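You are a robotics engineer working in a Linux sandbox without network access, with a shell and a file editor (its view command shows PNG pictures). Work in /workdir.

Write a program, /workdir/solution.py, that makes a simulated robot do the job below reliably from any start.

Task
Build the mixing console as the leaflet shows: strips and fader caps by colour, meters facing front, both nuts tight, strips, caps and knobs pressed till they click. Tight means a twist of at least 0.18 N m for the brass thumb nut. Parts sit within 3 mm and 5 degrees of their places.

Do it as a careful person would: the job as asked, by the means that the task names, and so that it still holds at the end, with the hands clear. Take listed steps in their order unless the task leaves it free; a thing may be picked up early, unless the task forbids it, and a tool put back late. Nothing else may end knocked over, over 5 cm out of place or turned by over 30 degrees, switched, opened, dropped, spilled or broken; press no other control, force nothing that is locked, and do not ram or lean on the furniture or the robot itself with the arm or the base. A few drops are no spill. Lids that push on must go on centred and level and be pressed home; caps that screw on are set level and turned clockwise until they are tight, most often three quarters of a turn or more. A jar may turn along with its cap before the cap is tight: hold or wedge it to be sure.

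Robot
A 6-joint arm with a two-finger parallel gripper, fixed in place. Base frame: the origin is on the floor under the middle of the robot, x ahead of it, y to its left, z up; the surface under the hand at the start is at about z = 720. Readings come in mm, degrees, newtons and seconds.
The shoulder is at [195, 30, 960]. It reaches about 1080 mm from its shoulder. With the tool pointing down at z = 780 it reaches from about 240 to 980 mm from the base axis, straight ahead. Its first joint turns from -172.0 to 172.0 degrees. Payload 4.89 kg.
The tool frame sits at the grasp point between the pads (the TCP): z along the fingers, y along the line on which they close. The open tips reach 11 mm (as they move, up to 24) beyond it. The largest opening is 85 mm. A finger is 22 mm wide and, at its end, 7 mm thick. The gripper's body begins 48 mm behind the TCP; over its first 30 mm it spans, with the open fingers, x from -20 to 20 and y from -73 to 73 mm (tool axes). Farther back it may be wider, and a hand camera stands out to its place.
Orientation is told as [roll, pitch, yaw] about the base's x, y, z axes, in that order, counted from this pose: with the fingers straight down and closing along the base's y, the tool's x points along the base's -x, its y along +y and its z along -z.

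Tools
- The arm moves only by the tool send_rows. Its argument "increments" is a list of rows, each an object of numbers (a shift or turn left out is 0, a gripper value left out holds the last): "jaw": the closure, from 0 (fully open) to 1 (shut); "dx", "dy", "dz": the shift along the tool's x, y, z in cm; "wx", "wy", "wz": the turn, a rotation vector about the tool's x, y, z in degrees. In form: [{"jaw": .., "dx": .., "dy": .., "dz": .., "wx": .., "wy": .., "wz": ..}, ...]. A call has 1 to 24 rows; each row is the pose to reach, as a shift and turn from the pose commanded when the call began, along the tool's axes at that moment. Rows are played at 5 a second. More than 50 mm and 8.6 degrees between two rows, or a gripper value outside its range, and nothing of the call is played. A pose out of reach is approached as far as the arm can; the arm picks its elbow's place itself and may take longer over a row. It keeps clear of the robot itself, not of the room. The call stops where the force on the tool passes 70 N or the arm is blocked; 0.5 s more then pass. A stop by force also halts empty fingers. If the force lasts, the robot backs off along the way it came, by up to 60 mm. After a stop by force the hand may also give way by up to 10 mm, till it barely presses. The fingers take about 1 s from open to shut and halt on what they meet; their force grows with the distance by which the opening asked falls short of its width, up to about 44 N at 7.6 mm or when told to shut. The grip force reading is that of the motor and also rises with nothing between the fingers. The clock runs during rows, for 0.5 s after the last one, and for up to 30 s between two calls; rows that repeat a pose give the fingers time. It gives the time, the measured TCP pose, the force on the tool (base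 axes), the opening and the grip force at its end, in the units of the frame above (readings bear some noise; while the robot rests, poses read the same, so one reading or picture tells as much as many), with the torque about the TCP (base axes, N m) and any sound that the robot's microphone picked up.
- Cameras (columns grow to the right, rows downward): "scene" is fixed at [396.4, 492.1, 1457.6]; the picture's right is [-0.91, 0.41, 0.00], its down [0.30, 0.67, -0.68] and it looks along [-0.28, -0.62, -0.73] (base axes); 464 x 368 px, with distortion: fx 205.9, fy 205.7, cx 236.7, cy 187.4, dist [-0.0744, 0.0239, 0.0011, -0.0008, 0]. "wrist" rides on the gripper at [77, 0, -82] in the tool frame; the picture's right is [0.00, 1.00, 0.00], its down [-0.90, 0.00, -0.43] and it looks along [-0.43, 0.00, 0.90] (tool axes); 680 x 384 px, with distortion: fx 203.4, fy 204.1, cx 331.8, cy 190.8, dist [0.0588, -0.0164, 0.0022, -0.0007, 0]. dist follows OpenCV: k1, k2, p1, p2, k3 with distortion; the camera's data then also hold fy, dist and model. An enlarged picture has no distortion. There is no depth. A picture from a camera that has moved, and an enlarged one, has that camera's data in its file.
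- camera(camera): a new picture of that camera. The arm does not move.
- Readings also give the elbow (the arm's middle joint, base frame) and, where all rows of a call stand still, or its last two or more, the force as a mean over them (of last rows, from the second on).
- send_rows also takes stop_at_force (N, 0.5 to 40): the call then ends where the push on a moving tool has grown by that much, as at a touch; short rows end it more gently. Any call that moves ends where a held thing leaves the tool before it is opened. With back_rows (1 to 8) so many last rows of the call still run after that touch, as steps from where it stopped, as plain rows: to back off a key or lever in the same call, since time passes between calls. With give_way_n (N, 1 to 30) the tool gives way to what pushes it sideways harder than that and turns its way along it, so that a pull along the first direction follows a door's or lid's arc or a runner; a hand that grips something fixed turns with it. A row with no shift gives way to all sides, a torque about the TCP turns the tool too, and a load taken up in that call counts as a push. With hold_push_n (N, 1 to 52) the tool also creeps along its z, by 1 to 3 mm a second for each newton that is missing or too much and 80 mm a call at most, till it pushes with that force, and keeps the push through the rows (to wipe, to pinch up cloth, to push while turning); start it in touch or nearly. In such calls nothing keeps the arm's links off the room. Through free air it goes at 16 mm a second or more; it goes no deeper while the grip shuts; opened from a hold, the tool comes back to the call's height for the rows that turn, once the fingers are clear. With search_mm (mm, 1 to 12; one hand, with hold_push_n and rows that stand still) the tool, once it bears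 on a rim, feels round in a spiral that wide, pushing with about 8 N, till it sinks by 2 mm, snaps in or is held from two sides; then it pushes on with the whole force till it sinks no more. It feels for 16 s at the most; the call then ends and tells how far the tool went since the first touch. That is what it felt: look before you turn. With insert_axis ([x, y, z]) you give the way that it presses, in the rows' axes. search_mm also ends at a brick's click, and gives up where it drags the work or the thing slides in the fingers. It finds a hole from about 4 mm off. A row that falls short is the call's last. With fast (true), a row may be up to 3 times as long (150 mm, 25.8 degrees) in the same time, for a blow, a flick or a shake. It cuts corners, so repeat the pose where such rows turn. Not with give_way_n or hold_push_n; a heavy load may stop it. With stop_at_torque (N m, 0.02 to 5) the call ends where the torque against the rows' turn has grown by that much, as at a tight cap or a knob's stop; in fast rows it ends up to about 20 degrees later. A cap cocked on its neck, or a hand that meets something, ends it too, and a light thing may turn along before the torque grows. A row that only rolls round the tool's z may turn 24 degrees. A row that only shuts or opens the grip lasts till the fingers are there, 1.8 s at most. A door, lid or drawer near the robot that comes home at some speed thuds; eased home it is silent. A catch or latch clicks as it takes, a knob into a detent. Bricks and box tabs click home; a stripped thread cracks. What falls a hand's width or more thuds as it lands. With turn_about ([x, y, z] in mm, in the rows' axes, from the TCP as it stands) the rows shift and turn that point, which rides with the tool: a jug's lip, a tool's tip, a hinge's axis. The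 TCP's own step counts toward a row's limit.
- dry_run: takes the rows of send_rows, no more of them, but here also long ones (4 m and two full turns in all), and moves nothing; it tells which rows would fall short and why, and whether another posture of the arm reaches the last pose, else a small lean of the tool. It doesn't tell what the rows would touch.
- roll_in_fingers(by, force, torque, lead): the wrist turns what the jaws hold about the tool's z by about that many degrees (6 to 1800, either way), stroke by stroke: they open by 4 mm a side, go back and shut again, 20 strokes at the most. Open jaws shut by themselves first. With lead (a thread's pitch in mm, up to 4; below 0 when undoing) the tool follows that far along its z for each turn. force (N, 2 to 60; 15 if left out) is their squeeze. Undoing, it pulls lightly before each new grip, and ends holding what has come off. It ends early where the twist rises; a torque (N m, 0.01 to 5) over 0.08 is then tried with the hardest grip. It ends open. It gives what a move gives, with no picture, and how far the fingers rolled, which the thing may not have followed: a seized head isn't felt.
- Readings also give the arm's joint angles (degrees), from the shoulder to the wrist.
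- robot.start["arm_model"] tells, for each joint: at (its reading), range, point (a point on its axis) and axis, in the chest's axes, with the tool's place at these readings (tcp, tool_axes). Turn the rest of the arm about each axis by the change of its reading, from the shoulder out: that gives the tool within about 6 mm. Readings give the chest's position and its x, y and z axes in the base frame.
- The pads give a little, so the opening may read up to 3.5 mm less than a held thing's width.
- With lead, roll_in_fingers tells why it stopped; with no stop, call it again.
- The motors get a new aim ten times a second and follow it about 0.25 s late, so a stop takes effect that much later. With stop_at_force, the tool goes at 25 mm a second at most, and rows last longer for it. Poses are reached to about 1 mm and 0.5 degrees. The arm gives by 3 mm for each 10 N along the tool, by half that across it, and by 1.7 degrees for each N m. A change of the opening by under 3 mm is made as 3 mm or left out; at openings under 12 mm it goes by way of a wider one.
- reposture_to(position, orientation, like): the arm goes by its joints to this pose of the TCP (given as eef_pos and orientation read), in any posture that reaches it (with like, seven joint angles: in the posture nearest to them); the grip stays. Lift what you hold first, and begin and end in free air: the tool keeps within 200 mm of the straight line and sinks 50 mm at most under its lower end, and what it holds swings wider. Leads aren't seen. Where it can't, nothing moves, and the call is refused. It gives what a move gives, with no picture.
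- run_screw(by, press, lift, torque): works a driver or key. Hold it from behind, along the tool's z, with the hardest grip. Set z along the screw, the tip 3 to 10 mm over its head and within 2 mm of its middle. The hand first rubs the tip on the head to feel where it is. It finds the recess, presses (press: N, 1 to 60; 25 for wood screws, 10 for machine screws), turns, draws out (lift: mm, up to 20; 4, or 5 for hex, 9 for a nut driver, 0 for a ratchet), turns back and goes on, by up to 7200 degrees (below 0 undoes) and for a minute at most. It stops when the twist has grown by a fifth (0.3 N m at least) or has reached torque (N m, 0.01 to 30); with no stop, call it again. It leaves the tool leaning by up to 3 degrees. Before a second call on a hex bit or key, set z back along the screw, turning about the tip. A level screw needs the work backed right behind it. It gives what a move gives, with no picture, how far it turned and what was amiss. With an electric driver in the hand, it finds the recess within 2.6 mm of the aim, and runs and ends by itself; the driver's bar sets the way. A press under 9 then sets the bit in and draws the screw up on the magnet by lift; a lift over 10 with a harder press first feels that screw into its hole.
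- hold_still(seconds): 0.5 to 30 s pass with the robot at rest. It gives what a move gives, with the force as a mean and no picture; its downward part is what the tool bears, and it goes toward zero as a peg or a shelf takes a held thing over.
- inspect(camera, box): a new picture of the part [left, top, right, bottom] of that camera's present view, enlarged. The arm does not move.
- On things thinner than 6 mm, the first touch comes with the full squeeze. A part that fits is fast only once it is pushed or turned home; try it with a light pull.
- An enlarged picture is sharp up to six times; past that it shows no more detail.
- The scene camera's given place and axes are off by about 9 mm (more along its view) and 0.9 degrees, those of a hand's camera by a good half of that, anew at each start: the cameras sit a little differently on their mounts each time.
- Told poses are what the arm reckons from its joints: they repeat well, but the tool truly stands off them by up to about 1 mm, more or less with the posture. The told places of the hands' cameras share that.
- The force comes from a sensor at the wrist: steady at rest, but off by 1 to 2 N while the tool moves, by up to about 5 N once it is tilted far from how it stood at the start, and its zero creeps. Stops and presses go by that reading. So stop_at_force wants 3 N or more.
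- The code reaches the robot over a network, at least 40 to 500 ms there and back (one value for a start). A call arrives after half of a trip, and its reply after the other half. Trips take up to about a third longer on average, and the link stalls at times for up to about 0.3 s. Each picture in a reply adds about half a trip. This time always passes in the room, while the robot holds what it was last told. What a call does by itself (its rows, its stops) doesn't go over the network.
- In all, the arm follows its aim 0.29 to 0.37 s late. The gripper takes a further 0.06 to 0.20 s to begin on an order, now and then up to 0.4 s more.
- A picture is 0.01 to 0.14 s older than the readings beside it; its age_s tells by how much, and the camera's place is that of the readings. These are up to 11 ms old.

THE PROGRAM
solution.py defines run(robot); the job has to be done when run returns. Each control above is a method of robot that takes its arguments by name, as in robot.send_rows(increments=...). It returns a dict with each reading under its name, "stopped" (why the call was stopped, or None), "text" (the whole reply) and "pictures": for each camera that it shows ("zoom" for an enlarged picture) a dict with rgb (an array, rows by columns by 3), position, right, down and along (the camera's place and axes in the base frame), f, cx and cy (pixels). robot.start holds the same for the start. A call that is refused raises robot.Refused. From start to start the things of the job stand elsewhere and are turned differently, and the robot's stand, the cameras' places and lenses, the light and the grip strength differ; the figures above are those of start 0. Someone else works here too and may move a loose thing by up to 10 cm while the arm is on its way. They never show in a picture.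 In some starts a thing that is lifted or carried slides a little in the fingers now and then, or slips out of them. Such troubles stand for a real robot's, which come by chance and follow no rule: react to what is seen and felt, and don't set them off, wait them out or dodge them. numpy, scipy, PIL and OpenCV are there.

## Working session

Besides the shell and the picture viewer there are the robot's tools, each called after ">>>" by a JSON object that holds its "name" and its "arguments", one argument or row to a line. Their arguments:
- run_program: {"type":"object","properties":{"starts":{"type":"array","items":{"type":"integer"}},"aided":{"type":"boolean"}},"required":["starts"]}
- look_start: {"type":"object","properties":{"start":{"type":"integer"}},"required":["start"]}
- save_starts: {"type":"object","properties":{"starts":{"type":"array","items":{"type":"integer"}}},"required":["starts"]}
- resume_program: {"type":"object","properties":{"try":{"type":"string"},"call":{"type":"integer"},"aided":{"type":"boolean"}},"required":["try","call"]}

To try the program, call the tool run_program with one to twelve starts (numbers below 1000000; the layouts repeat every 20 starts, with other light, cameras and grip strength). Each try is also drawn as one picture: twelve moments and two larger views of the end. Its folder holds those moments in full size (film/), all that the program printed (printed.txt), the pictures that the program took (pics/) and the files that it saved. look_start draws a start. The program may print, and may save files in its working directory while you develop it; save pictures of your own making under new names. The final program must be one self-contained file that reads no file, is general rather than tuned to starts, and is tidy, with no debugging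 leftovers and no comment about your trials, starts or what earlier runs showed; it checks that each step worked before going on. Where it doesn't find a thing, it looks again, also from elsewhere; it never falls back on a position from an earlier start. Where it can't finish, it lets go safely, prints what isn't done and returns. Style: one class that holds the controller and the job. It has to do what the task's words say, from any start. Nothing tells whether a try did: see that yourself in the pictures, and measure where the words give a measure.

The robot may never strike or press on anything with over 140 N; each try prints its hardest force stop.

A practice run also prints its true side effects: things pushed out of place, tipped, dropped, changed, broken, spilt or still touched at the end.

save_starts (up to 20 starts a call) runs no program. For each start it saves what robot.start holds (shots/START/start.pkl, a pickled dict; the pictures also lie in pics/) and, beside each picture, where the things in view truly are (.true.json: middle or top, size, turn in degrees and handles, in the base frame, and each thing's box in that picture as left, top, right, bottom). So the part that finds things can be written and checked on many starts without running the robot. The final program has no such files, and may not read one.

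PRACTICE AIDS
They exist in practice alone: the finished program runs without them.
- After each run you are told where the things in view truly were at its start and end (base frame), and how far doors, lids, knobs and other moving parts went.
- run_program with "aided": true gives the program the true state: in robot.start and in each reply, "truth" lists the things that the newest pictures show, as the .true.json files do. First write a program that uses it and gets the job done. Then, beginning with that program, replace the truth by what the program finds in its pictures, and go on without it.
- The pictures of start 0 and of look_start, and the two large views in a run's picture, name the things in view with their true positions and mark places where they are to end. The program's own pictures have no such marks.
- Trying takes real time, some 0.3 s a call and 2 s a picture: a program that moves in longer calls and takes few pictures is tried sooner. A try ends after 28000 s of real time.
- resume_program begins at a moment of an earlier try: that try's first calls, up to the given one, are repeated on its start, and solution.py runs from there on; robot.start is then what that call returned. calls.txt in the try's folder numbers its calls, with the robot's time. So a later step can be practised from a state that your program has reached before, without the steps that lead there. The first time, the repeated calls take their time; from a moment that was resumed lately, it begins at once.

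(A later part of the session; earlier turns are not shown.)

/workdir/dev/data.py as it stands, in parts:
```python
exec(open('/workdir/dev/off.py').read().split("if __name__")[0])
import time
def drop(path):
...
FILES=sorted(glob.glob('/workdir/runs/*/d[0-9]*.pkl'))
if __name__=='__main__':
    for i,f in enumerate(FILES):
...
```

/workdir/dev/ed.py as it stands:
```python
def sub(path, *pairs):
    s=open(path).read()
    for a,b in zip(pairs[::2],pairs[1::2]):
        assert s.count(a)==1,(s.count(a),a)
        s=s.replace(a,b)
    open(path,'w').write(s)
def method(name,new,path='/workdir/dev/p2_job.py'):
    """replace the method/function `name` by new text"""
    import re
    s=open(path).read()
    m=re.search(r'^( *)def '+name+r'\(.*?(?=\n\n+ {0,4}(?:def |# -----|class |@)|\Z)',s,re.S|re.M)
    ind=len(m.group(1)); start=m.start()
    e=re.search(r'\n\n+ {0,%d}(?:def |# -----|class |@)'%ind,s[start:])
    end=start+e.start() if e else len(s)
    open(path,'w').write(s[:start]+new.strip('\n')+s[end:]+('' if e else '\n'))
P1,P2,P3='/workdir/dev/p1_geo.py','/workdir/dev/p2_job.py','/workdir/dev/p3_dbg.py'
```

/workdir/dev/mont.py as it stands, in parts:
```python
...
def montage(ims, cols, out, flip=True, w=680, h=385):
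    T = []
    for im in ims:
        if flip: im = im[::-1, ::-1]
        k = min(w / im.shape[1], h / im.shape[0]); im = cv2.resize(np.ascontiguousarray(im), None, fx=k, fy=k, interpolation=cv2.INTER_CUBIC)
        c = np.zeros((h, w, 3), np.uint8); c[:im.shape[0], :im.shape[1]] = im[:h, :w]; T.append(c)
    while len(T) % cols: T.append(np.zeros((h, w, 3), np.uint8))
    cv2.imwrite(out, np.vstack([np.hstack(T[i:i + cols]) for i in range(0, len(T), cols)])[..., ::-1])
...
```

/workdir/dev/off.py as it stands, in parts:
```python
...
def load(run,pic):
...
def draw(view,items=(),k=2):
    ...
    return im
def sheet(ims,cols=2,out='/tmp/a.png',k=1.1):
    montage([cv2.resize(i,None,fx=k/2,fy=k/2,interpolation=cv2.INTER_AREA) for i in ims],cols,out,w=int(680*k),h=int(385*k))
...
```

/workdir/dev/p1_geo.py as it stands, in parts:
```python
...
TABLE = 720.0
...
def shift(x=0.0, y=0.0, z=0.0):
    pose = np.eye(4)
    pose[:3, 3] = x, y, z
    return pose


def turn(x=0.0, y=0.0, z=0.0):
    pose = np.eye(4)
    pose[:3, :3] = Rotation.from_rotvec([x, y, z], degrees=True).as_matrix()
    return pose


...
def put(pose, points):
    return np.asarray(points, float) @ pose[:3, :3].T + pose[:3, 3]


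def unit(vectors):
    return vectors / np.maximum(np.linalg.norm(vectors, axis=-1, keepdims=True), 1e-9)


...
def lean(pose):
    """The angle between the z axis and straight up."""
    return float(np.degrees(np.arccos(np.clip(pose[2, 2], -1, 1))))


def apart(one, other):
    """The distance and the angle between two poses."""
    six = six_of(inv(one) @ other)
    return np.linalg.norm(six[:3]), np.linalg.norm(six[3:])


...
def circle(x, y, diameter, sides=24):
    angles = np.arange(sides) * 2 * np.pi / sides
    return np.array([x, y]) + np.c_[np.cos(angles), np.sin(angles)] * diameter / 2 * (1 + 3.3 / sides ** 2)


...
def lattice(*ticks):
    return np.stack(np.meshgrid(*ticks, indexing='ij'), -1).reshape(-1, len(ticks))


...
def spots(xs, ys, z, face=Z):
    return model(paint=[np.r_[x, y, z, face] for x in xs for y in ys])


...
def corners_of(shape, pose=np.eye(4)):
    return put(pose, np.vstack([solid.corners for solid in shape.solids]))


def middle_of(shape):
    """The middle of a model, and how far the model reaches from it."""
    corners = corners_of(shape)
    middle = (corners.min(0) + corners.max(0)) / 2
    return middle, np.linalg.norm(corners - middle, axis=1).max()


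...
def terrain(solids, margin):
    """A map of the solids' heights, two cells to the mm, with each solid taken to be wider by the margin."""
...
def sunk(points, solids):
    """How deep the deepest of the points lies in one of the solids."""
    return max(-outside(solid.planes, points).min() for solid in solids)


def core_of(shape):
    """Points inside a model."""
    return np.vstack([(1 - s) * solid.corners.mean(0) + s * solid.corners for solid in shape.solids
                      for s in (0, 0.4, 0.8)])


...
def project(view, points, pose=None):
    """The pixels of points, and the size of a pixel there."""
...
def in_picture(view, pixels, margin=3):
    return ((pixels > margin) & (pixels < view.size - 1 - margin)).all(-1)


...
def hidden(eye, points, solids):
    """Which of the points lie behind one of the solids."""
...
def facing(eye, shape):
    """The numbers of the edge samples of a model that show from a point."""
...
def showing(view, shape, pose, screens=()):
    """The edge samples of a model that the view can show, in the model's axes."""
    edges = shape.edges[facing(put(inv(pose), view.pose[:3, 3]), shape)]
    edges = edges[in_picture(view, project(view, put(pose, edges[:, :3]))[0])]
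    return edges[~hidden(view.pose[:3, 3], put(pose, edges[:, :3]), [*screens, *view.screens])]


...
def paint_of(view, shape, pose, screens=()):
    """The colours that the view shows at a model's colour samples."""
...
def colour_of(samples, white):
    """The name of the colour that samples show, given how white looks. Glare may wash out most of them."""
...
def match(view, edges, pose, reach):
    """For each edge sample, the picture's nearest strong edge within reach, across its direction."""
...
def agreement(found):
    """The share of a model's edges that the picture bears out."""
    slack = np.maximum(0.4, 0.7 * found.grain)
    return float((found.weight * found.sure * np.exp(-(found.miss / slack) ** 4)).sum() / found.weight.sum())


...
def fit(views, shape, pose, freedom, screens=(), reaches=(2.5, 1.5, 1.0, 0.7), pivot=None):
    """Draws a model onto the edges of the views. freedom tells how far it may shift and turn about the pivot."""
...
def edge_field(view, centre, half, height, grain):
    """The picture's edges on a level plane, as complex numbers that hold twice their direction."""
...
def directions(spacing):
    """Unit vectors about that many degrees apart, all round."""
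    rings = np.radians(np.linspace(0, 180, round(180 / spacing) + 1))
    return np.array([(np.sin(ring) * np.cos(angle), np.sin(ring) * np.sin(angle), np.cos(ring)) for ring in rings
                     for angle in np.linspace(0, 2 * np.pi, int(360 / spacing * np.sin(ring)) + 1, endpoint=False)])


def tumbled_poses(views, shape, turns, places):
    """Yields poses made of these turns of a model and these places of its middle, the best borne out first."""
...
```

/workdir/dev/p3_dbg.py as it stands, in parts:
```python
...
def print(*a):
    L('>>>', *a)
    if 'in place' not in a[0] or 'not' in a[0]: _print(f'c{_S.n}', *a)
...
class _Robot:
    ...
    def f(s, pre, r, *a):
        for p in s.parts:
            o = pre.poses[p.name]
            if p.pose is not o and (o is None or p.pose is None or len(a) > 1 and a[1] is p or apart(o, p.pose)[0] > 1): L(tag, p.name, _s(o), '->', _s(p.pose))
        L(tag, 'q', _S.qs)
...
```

```bash
cd /workdir; cat > dev/f1.py <<'EOF'
import sys; sys.path.insert(0,'/workdir/dev')
from data import *
import copy
def heights_at(ground,points):
    cells=np.int32(np.clip(2*(points[:,:2]-ground.origin)+0.5,0,np.array(ground.heights.shape[::-1])-1)); return ground.heights[cells[:,1],cells[:,0]]
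def eul(order,*t): return Rotation.from_euler(order,lattice(*t),degrees=True).as_matrix()
ROUND=np.array([Rotation.align_vectors([d],[Z])[0].as_matrix() for d in directions(15)])
TURNS={'strip':eul('ZYX',np.arange(0,360,7.5),(-24,-12,0,12,24),np.arange(0,360,22.5)),
 'bridge':eul('ZXY',np.arange(0,360,6),(-20,-10,0,10,20),np.arange(0,360,30)),
 'cap':eul('ZYX',np.arange(0,360,15),np.arange(0,91,22.5),np.arange(0,180,22.5)),
 'nut':ROUND,'knob':ROUND}
def search(b,part,views,point,half=85):
    shape=copy.copy(part.shape); shape.edges=shape.edges.copy(); shape.edges[:,16]=np.maximum(shape.edges[:,16],.5)
    middle,radius=middle_of(shape); st=max(2,radius/22); core=core_of(shape)
    solids=[s for s in b.solids(part) if np.all(s.corners.min(0)[:2]<point[:2]+half+radius+50) and np.all(s.corners.max(0)[:2]>point[:2]-half-radius-50)]
    places=lattice(*(np.arange(c-half,c+half,st) for c in point[:2]),np.arange(TABLE,b.floor+110,1.5*st))
    thick=np.ptp(corners_of(shape),axis=0).min()/2
    places=places[(places[:,2]>heights_at(terrain(solids,.5),places)+thick-3)&(places[:,2]<heights_at(terrain(solids,.7*radius),places)+thick+8+.1*radius)]
    def poses(places): return (p for p in islice(tumbled_poses(views,shape,TURNS[part.sort],places),400) if sunk(put(p,core),solids)<1.5*st)
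    def judge(c):
        pose,q=fit(views,shape,c,(6,6,6,12,12,12),solids,reaches=(max(3,1.5*st),2.2,1.5,1,.8),pivot=shift(*put(c,middle)))
        fs=[match(v,e,pose,.8) for v in views if len(e:=showing(v,shape,pose,solids))>7]
        ev=sum((agreement(f)-.4)*f.weight.sum() for f in fs)
        col=colour_of(np.vstack([paint_of(v,shape,pose,solids) for v in views]),b.white); sk=sunk(put(pose,core),solids)
        return Record(pose=pose,start=c,q=q,ev=ev,colour=col,sunk=sk,worth=ev/shape.edges[:,16].sum()-.5*(sk>2.5)-.7*(part.colour not in (None,col)))
    t=time.time(); spots=[]
    for p in poses(places):
        if all(np.linalg.norm(put(p,middle)-s)>8+radius/3 for s in spots): spots.append(put(p,middle))
        if len(spots)==(3 if radius>30 else 6): break
    t1=time.time()-t; out=[]
    size=np.ptp(corners_of(shape),axis=0); long=np.eye(3)[size.argmax()]
    moves=[turn(*180*a) for a in np.eye(3)]+[turn(*a*long) for a in (90,-90)]+[shift(*k*radius*long) for k in (-.3,-.2,-.1,.1,.2,.3)]*int(radius>30)+[turn(*a*long) for a in (15,-15)]
    for k,s in enumerate(spots):
        best=max((judge(p) for p in islice(poses(places[np.linalg.norm(places-s,axis=1)<8+radius/2.5]),6)),key=lambda o:o.worth,default=None)
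        if best: best.k=k; out.append(best)
    t2=time.time()-t-t1
    out.sort(key=lambda o:-o.worth)
    for i in range(min(2,len(out))):
        for _ in range(3):
            o=max((judge(out[i].pose@shift(*middle)@m@shift(*-middle)) for m in moves),key=lambda o:o.worth)
            if o.worth<out[i].worth+.02: break
            o.k=out[i].k; out[i]=o
    out.sort(key=lambda o:-o.worth)
    return out,shape,(round(t1),round(t2),round(time.time()-t-t1-t2))
if __name__=='__main__':
  for i in map(int,sys.argv[1:]):
    b,part,views,point,T=drop(FILES[i]); out,shape,info=search(b,part,views,point)
    middle,_=middle_of(shape)
    err=lambda p:min([(np.linalg.norm(put(p,middle)-o['centre']),lean(p)-o['tilt']) for o in T] or [(-1,0)])
    good=lambda o:err(o.pose)[0]<3 and abs(err(o.pose)[1])<8
    print(i,part.name[:12],T and T[0]['tilt'],'OK ' if out and good(out[0]) else 'BAD',' | '.join('k%d q%.2f w%.2f %s e%.0f/%.0f'%(o.k,o.q,o.worth,o.colour,*err(o.pose)) for o in out[:2]),info,flush=True)
    pickle.dump(out,open(f'/tmp/f{i}.pkl','wb'))
EOF
cat > dev/fall.sh <<'EOF'
export OMP_NUM_THREADS=1 OPENBLAS_NUM_THREADS=1; cd /workdir
python3 dev/f1.py $(echo "$@" | tr ' ' '\n' | sed -n '1~2p') > /tmp/o1 2>&1 & python3 dev/f1.py $(echo "$@" | tr ' ' '\n' | sed -n '2~2p') > /tmp/o2 2>&1; wait; sort -n /tmp/o1 /tmp/o2
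EOF
bash dev/fall.sh 0 1 2 7 8 9 12 15 22 23 25 28 29 30 31 32 33 34 18 54 56 75 76 77 78 43 53 73 66 46
```

```text
0 red strip 41 OK  k1 q0.83 w1.17 red e1/-1 | k0 q0.25 w-0.63 red e51/61 (7, 7, 5)
1 green strip 83 OK  k1 q0.71 w0.46 green e1/-1 | k2 q0.69 w-0.16 red e108/7 (8, 7, 4)
2 meter bridge 95 OK  k0 q0.82 w1.02 white e1/-0 | k1 q0.82 w1.02 white e1/-0 (3, 7, 12)
7 yellow strip 39 OK  k0 q0.71 w0.85 yellow e1/1 | k1 q0.32 w-0.61 yellow e39/55 (5, 7, 6)
8 blue strip 56 OK  k1 q0.75 w0.66 blue e1/1 | k2 q0.75 w0.65 blue e1/1 (6, 7, 3)
9 meter bridge 95 OK  k0 q0.72 w0.74 white e0/-0 | k2 q0.27 w-0.23 None e19/-1 (3, 7, 3)
12 red strip 21 OK  k1 q0.86 w1.35 red e1/0 | k0 q0.24 w-0.24 red e30/76 (8, 8, 6)
15 meter bridge 95 OK  k0 q0.82 w1.01 white e1/-0 | k1 q0.82 w1.01 white e1/-0 (3, 8, 7)
18 yellow fader 90 OK  k4 q0.63 w0.56 yellow e1/2 | k3 q0.46 w0.16 yellow e50/6 (3, 4, 2)
22 red strip 83 OK  k1 q0.67 w0.52 red e1/-0 | k0 q0.67 w0.04 blue e100/-45 (6, 7, 3)
23 white strip 83 OK  k0 q0.60 w0.44 white e1/1 | k1 q0.28 w-0.20 white e76/28 (6, 8, 4)
25 meter bridge 95 BAD k0 q0.35 w-0.11 None e16/-0 | k1 q0.34 w-0.12 None e16/0 (3, 8, 11)
28 yellow strip 39 OK  k0 q0.50 w0.27 yellow e1/1 | k1 q0.10 w-0.54 yellow e87/27 (6, 7, 3)
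29 red strip 83 BAD k2 q0.56 w-0.33 yellow e151/-45 | k1 q0.18 w-0.69 red e55/2 (6, 8, 4)
30 white strip 32 BAD k0 q0.22 w-0.18 white e76/134 | k2 q0.19 w-0.22 white e18/110 (7, 7, 8)
31 green strip 90 OK  k0 q0.58 w0.32 green e1/-1 | k1 q0.50 w-0.41 white e50/-52 (6, 8, 3)
32 meter bridge 8 OK  k1 q0.53 w0.34 yellow e1/0 | k2 q0.19 w-0.38 None e80/27 (3, 7, 7)
33 green strip 83 OK  k0 q0.65 w0.33 green e1/-1 | k2 q0.22 w-0.90 None e108/51 (7, 8, 5)
34 meter bridge 167 OK  k0 q0.66 w0.48 None e1/0 | k1 q0.66 w0.48 None e1/0 (3, 8, 9)
43 green fader  180 BAD k0 q0.82 w0.32 yellow e102/-179 | k1 q0.45 w0.06 green e29/-125 (6, 4, 2)
46 knob of the  0 OK  k1 q0.73 w0.46 None e1/2 | k2 q0.43 w0.00 blue e49/96 (1, 3, 1)
53 white fader  90 OK  k1 q0.69 w0.77 white e1/0 | k2 q0.69 w0.75 white e1/0 (4, 4, 1)
54 green fader  180 BAD k2 q0.30 w-0.22 green e44/-98 | k5 q0.46 w-0.62 white e123/-81 (6, 4, 2)
56 knob of the  90 OK  k1 q0.74 w0.31 white e1/-0 | k0 q0.72 w0.27 white e51/-1 (1, 3, 2)
66 knob of the  41 OK  k0 q0.68 w0.47 None e2/-2 | k3 q0.35 w-0.04 white e36/54 (1, 3, 1)
73 white fader  90 OK  k1 q0.66 w0.71 white e1/1 | k5 q0.65 w0.70 white e1/1 (4, 4, 2)
75 knob of the  0 BAD k2 q0.48 w0.06 blue e70/88 | k1 q0.40 w-0.00 white e39/169 (1, 3, 1)
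76 knob of the  90 BAD k0 q0.49 w0.08 None e1/62 | k4 q0.29 w-0.03 green e99/-10 (1, 3, 2)
77 knob of the  96 OK  k0 q0.61 w0.21 white e0/-2 | k1 q0.48 w0.10 yellow e8/-6 (1, 3, 2)
78 knob of the  0 BAD k1 q0.62 w0.32 white e56/87 | k4 q0.45 w0.05 blue e70/-15 (1, 3, 1)
```

```bash
cd /workdir; cat > dev/show.py <<'EOF'
import sys; sys.path.insert(0,'/workdir/dev')
from data import *
ims=[]
for a in sys.argv[1:]:
    i=int(a.split(':')[0]); which=a.split(':')[1] if ':' in a else '012'
    b,part,views,point,T=drop(FILES[i]); out=pickle.load(open(f'/tmp/f{i}.pkl','rb'))
    for k in which:
        v=views[int(k)]; im=draw(v,[(part.shape,out[0].pose,b.solids(part))] if out else [])
        if T: cv2.circle(im,tuple(int(2*x) for x in project(v,np.array(T[0]['centre'])[None])[0][0]),70,(255,0,0),2)
        cv2.putText(im,str(i),(10,60),0,2,(255,255,0),4); ims.append(cv2.resize(im,(530,300),interpolation=cv2.INTER_AREA))
montage(ims,3,'/tmp/a.png',flip=False,w=530,h=300)
EOF
python3 dev/show.py 25:01 29:0 30:01 43:1 54:01 75:0 76:01 78:0
```

```text
(no output)
```

View /tmp/a.png

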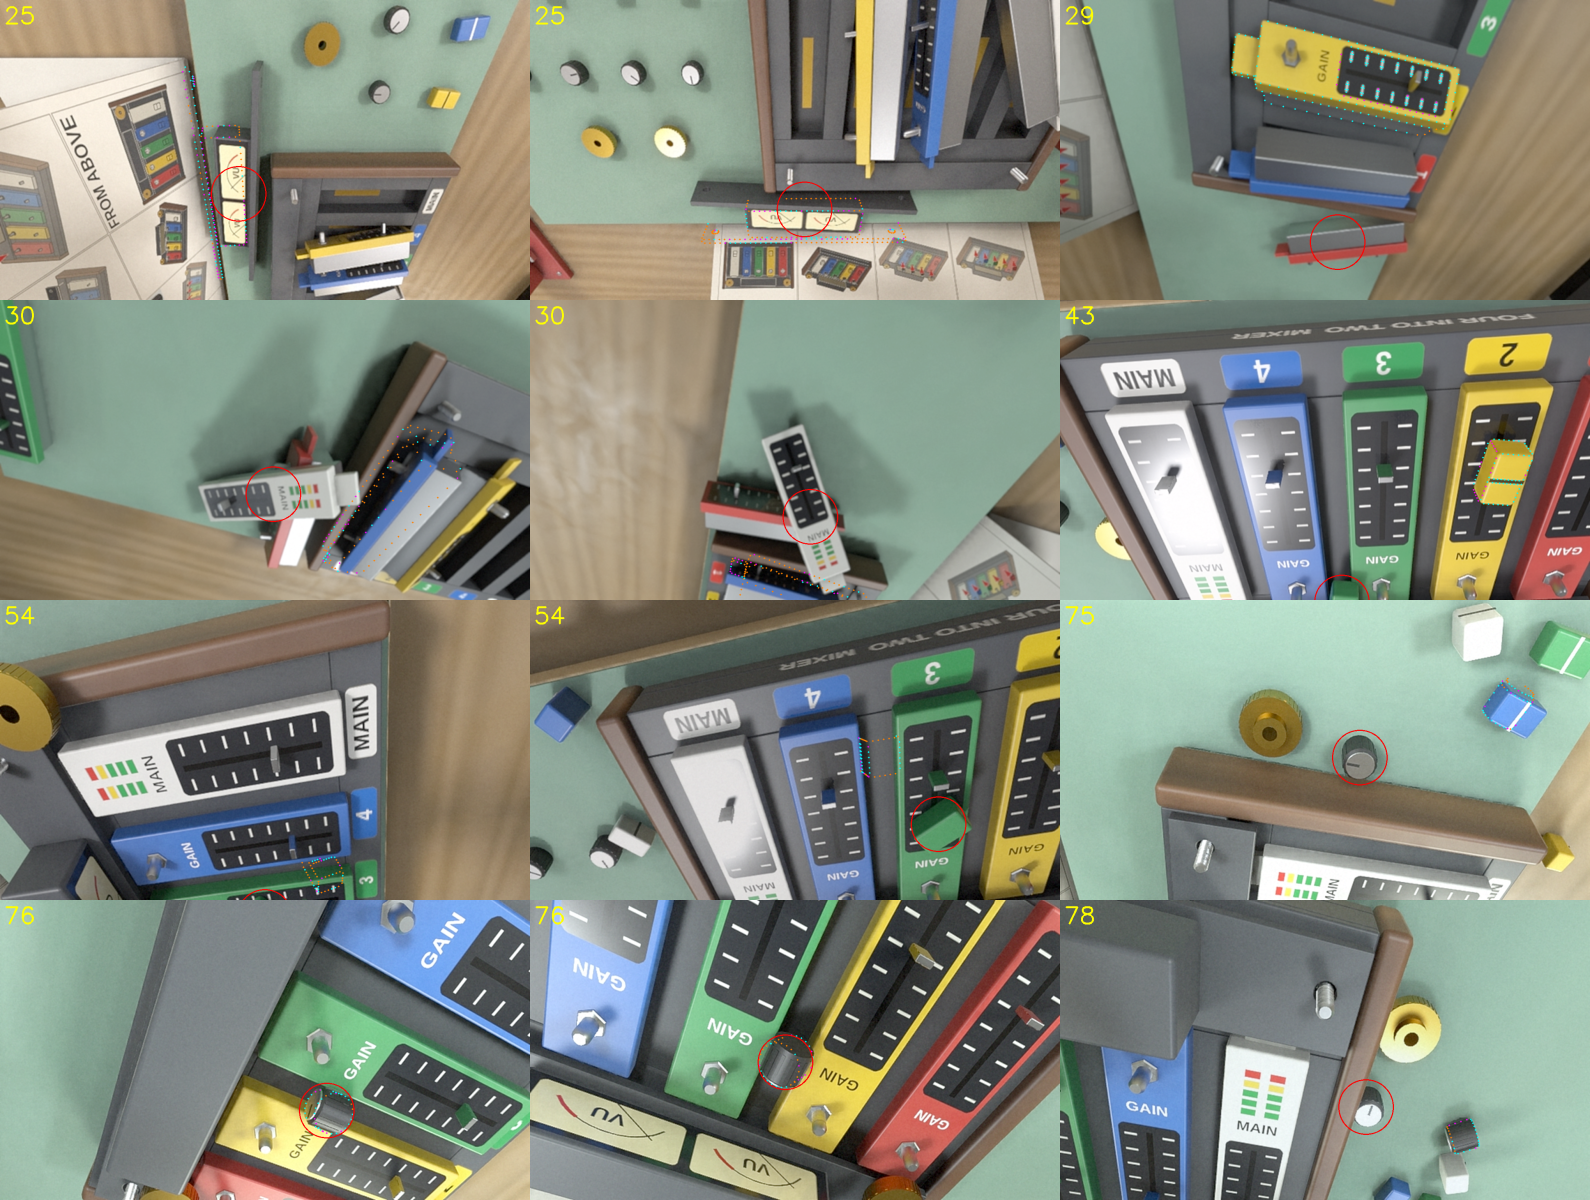

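```bash
cd /workdir; cat > /tmp/e.py <<'EOF'
import sys; sys.path.insert(0,'/workdir/dev')
from ed import *
method('tumbled_poses','''
def tumbled_poses(views, shape, turns, places, screens):
    """Yields poses made of these turns of a model and these places of its middle, the best borne out first."""
    middle, radius = middle_of(shape)
    grain, centre = max(1.25, radius / 30), (places.min(0) + places.max(0)) / 2
    sights = directions(12)
    weights = np.zeros((len(sights), len(shape.edges)), np.float32)
    for row, sight in zip(weights, sights):
        shown = facing(middle + 300 * sight, shape)
        row[shown] = shape.edges[shown, 16] / np.sqrt(shape.edges[shown, 16].sum())

    def cells_of(points, eye):
        rays = points - eye
        return (eye[:2] - centre[:2] + rays[..., :2] * (centre[2] - eye[2]) / rays[..., 2:]) / grain

    def layer_of(view):
        eye = view.pose[:3, 3]
        cells = cells_of(places, eye)
        size = 2 * fft.next_fast_len(int(np.abs(cells).max() + radius / grain))
        field = edge_field(view, centre - grain / 4, (size - 0.5) * grain / 2, centre[2], grain)
        free = in_picture(view, project(view, places)[0]) & ~hidden(eye, places + radius / 4 * Z, screens)
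        return Record(eye=eye, spectrum=fft.fft2(field.astype(np.complex64)), free=free,
                      cells=np.int32(cells + size / 2 + 0.5) @ [size, 1])

    def scores(batch, layer):
        weight = weights[((layer.eye - centre) @ batch @ sights.T).argmax(1)]
        which, rows = np.nonzero(weight)
        points, along = (np.einsum('nij,nj->ni', batch[which], vectors[rows])
                         for vectors in (shape.edges[:, :3] - middle, shape.edges[:, 3:6]))
        spot = cells_of(centre + points, layer.eye)
        across = unit(cells_of(centre + points + along, layer.eye) - spot) @ [1j, -1]
        stencils = np.zeros((len(batch), *layer.spectrum.shape), np.complex64)
        np.add.at(stencils, (which, *np.round(spot).astype(int).T), np.complex64(weight[which, rows] * across ** 2))
        maps = fft.ifft2(layer.spectrum * np.conj(fft.fft2(stencils))).real
        return maps.reshape(len(batch), -1)[:, layer.cells] * layer.free

    layers, found, poses = [layer_of(view) for view in views], [], []
    shares = np.float32(np.maximum(sum(layer.free for layer in layers), 2) ** -0.7)
    for batch in np.array_split(turns, len(turns) // 16 + 1):
        total = shares * sum(scores(batch, layer) for layer in layers)
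        for _ in range(3):
            best = places[total.argmax(1)]
            found += zip(total.max(1), batch, best)
            total[cdist(best, places) < radius / 2] = 0
    for _, rotation, place in sorted(found, key=lambda item: -item[0]):
        pose = shift(*place)
        pose[:3, :3] = rotation
        if all(np.linalg.norm(place - other[:3, 3]) > radius / 5 or (rotation * other[:3, :3]).sum() < 2.8
               for other in poses):
            poses.append(pose)
            yield pose @ shift(*-middle)
''',P1)
sub('/workdir/dev/f1.py',"TURNS[part.sort],places),400)","TURNS[part.sort],places,solids),400)","8+radius/2.5]),6)","8+radius/2.5]),10)","(3 if radius>30 else 6)","(4 if radius>30 else 8)")
EOF
python3 /tmp/e.py; bash dev/fall.sh 1 2 9 15 22 25 28 29 30 31 32 34 18 54 56 75 76 77 78 43 53 73
```

```text
1 green strip 83 OK  k1 q0.71 w0.46 green e1/-1 | k0 q0.69 w-0.16 red e108/7 (8, 12, 4)
2 meter bridge 95 BAD k3 q0.30 w-0.12 None e144/50 | k1 q0.32 w-0.15 None e24/54 (3, 12, 8)
9 meter bridge 95 OK  k0 q0.72 w0.74 white e0/-0 | k2 q0.72 w0.74 white e0/-0 (4, 12, 3)
15 meter bridge 95 OK  k0 q0.82 w1.01 white e1/-0 | k2 q0.82 w1.01 white e1/-0 (3, 13, 4)
18 yellow fader 90 BAD k7 q0.49 w0.15 yellow e54/10 | k5 q0.44 w0.01 yellow e75/17 (4, 6, 2)
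22 red strip 83 OK  k1 q0.67 w0.52 red e1/-0 | k0 q0.67 w0.04 blue e100/-45 (7, 12, 3)
25 meter bridge 95 BAD k1 q0.34 w-0.12 None e16/0 | k2 q0.29 w-0.16 None e16/69 (4, 13, 8)
28 yellow strip 39 OK  k0 q0.50 w0.27 yellow e1/1 | k3 q0.43 w0.04 yellow e17/104 (7, 12, 4)
29 red strip 83 BAD k0 q0.56 w-0.33 yellow e151/-45 | k3 q0.25 w-0.35 red e29/-11 (7, 13, 4)
30 white strip 32 OK  k3 q0.51 w0.33 white e1/1 | k0 q0.17 w-0.89 blue e85/64 (7, 12, 5)
31 green strip 90 OK  k1 q0.59 w0.34 green e1/-1 | k0 q0.59 w0.33 green e1/-1 (8, 15, 3)
32 meter bridge 8 OK  k2 q0.53 w0.34 yellow e1/0 | k0 q0.53 w0.34 yellow e1/0 (4, 12, 6)
34 meter bridge 167 OK  k0 q0.66 w0.48 None e1/-0 | k2 q0.66 w0.48 None e1/-0 (4, 13, 6)
43 green fader  180 BAD k0 q0.82 w0.32 yellow e102/-179 | k1 q0.45 w0.06 green e29/-125 (6, 7, 1)
53 white fader  90 OK  k1 q0.69 w0.77 white e1/0 | k3 q0.69 w0.75 white e1/0 (5, 7, 1)
54 green fader  180 BAD k2 q0.47 w0.10 green e78/-129 | k6 q0.46 w0.08 green e78/-129 (6, 7, 1)
56 knob of the  90 OK  k1 q0.74 w0.31 white e1/-1 | k0 q0.72 w0.27 white e51/-1 (1, 6, 2)
73 white fader  90 OK  k1 q0.66 w0.71 white e1/1 | k0 q0.79 w0.46 blue e41/-90 (4, 7, 1)
75 knob of the  0 OK  k2 q0.87 w0.69 None e1/1 | k6 q0.41 w0.00 blue e95/112 (1, 6, 1)
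76 knob of the  90 BAD k0 q0.49 w0.08 None e1/62 | k1 q0.43 w0.06 yellow e56/6 (2, 6, 2)
77 knob of the  96 OK  k0 q0.61 w0.21 white e0/-2 | k7 q0.40 w0.09 yellow e49/-1 (2, 7, 2)
78 knob of the  0 OK  k1 q0.72 w0.49 None e1/2 | k4 q0.42 w0.03 None e55/-28 (1, 6, 1)
```

```bash
cd /workdir; cat > /tmp/t.py <<'EOF'
import sys; sys.path.insert(0,'/workdir/dev')
from f1 import *
for i in map(int,sys.argv[1:]):
    b,part,views,point,T=drop(FILES[i]); c=np.array(T[0]['centre'])
    shape=copy.copy(part.shape); shape.edges=shape.edges.copy(); shape.edges[:,16]=np.maximum(shape.edges[:,16],.5)
    middle,radius=middle_of(shape); solids=b.solids(part); st=max(2,radius/22)
    for name,hw,hz in (('tight',5,5),('slab',85,8),('col',15,35)):
        places=lattice(*(np.arange(x-h,x+h+.1,st) for x,h in zip(c if hw<50 else np.r_[point[:2],c[2]],(hw,hw,hz))))
        P=list(islice(tumbled_poses(views,shape,TURNS[part.sort],places,solids),40))
        if name=='tight':
            R=[fit(views,shape,p,(6,6,6,12,12,12),solids,reaches=(6,4,2.7,1.8,1.2,.8),pivot=shift(*put(p,middle))) for p in P[:8]]
            true,q=max(R,key=lambda r:r[1]); print(i,part.name,'true q',round(q,2),(put(true,middle)-c).round(1),lean(true).__round__(),T[0]['tilt'],[round(r[1],2) for r in R])
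        e=[(round(np.linalg.norm(put(p,middle)-c)),round(apart(p,true)[1])) for p in P]
        print('  ',name,[(k,*x) for k,x in enumerate(e) if x[0]<radius/3+5 and x[1]<35][:4],'top',e[:3])
EOF
export OMP_NUM_THREADS=1 OPENBLAS_NUM_THREADS=1; (python3 /tmp/t.py 2 25 18 76 > /tmp/o1 & python3 /tmp/t.py 29 1 54 43 >/tmp/o2; wait); cat /tmp/o1 /tmp/o2
```

```text
2 meter bridge true q 0.82 [-0.5 -0.6 -0.3] 95 95 [0.82, 0.73, 0.2, 0.23, 0.26, 0.27, 0.39, 0.16]
   tight [(0, 1, 5), (3, 5, 25), (18, 5, 25), (29, 5, 28)] top [(1, 5), (1, 180), (5, 178)]
   slab [(0, 4, 5), (1, 9, 25)] top [(4, 5), (9, 25), (8, 35)]
   col [(0, 6, 5), (4, 12, 25), (32, 15, 25)] top [(6, 5), (6, 180), (11, 178)]
25 meter bridge true q 0.71 [ 0.6 -0.4  0.1] 94 95 [0.71, 0.26, 0.26, 0.16, 0.23, 0.2, 0.2, 0.26]
   tight [(0, 1, 5), (4, 5, 26), (5, 1, 34), (33, 1, 25)] top [(1, 5), (1, 177), (1, 180)]
   slab [(0, 4, 5), (2, 10, 34), (14, 9, 26)] top [(4, 5), (9, 177), (10, 34)]
   col [(1, 3, 5), (4, 10, 34), (11, 16, 26), (29, 11, 28)] top [(13, 177), (3, 5), (14, 177)]
18 yellow fader cap true q 0.64 [-0.4 -0.1  0.7] 92 90 [0.32, 0.64, 0.32, 0.35, 0.57, 0.33, 0.34, 0.28]
   tight [(1, 2, 4), (9, 7, 22), (21, 4, 33), (27, 4, 12)] top [(4, 137), (2, 4), (7, 119)]
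   slab [(32, 6, 22)] top [(93, 140), (88, 140), (99, 140)]
   col [(3, 2, 4), (25, 7, 22)] top [(17, 127), (4, 137), (17, 33)]
76 knob of the yellow strip true q 0.46 [-0.5  0.5 -1.2] 155 90 [0.42, 0.33, 0.37, 0.32, 0.43, 0.41, 0.46, 0.41]
   tight [(6, 2, 6), (11, 3, 24)] top [(2, 140), (2, 169), (2, 175)]
   slab [] top [(1, 115), (3, 155), (85, 115)]
   col [(7, 2, 6), (26, 3, 24)] top [(2, 140), (2, 169), (2, 175)]
29 red strip true q 0.62 [-0.8 -0.3  0.6] 83 83 [0.62, 0.28, 0.26, 0.2, 0.18, 0.18, 0.27, 0.18]
   tight [(0, 3, 8), (4, 7, 32), (10, 6, 20), (11, 8, 33)] top [(3, 8), (5, 173), (7, 179)]
   slab [(27, 10, 16)] top [(78, 154), (49, 151), (52, 161)]
   col [(0, 13, 15), (4, 10, 30), (6, 20, 26), (7, 15, 21)] top [(13, 15), (15, 179), (7, 173)]
1 green strip true q 0.71 [-0.2  0.   0.7] 82 83 [0.34, 0.29, 0.3, 0.23, 0.3, 0.22, 0.26, 0.71]
   tight [(0, 5, 15), (1, 6, 16), (5, 5, 34), (7, 8, 30)] top [(5, 15), (6, 16), (5, 180)]
   slab [(1, 4, 8)] top [(64, 134), (4, 8), (133, 160)]
   col [(0, 4, 15), (2, 4, 16), (5, 13, 31), (6, 9, 30)] top [(4, 15), (16, 180), (4, 16)]
54 green fader cap true q 0.75 [0.1 0.1 0.5] 178 180 [0.47, 0.5, 0.4, 0.75, 0.37, 0.46, 0.51, 0.36]
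   tight [(3, 3, 23), (11, 6, 30), (12, 6, 23), (26, 2, 26)] top [(5, 105), (2, 179), (7, 154)]
   slab [] top [(30, 116), (119, 113), (19, 116)]
   col [(28, 3, 23), (39, 9, 30)] top [(28, 111), (31, 153), (30, 140)]
43 green fader cap true q 0.77 [-0.7  0.   0.4] 178 180 [0.55, 0.77, 0.44, 0.75, 0.55, 0.54, 0.29, 0.25]
   tight [(1, 2, 25), (26, 5, 33)] top [(2, 178), (2, 25), (6, 139)]
   slab [] top [(102, 178), (105, 180), (105, 178)]
   col [(5, 2, 25)] top [(25, 90), (32, 172), (37, 90)]
```

```bash
cd /workdir; ls; ls dev; cat dev/mk.sh; wc -l dev/p1_geo.py dev/p2_job.py dev/p3_dbg.py dev/f1.py
```

```text
__pycache__
dev
pics
runs
shots
solution.py
start0
E0.npy
adj.py
aid.py
ba.py
base.py
c0.npy
data.py
e1.py
e10.py
e2.py
e3.py
e4.py
e5.py
e6.py
e7.py
e8.py
e9.py
ed.py
f1.py
fall.sh
m1.py
m2.py
m3.py
mk.sh
mont.py
off.py
p1_geo.py
p1_v1.py
p2_job.py
p2_v1.py
p3_dbg.py
show.py
t1.py
t2.py
t3.py
t4.py
t5.py
t6.py
x_data.py
x_data2.py
x_probe.py
#!/bin/bash
cd /workdir; if [ "$1" = final ]; then cat dev/p1_geo.py dev/p2_job.py > solution.py; else cat dev/p1_geo.py dev/p2_job.py dev/p3_dbg.py "$@" > solution.py; fi
python3 -m py_compile solution.py && wc -l solution.py
  634 dev/p1_geo.py
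  658 dev/p2_job.py
   91 dev/p3_dbg.py
   52 dev/f1.py
 1435 total
```

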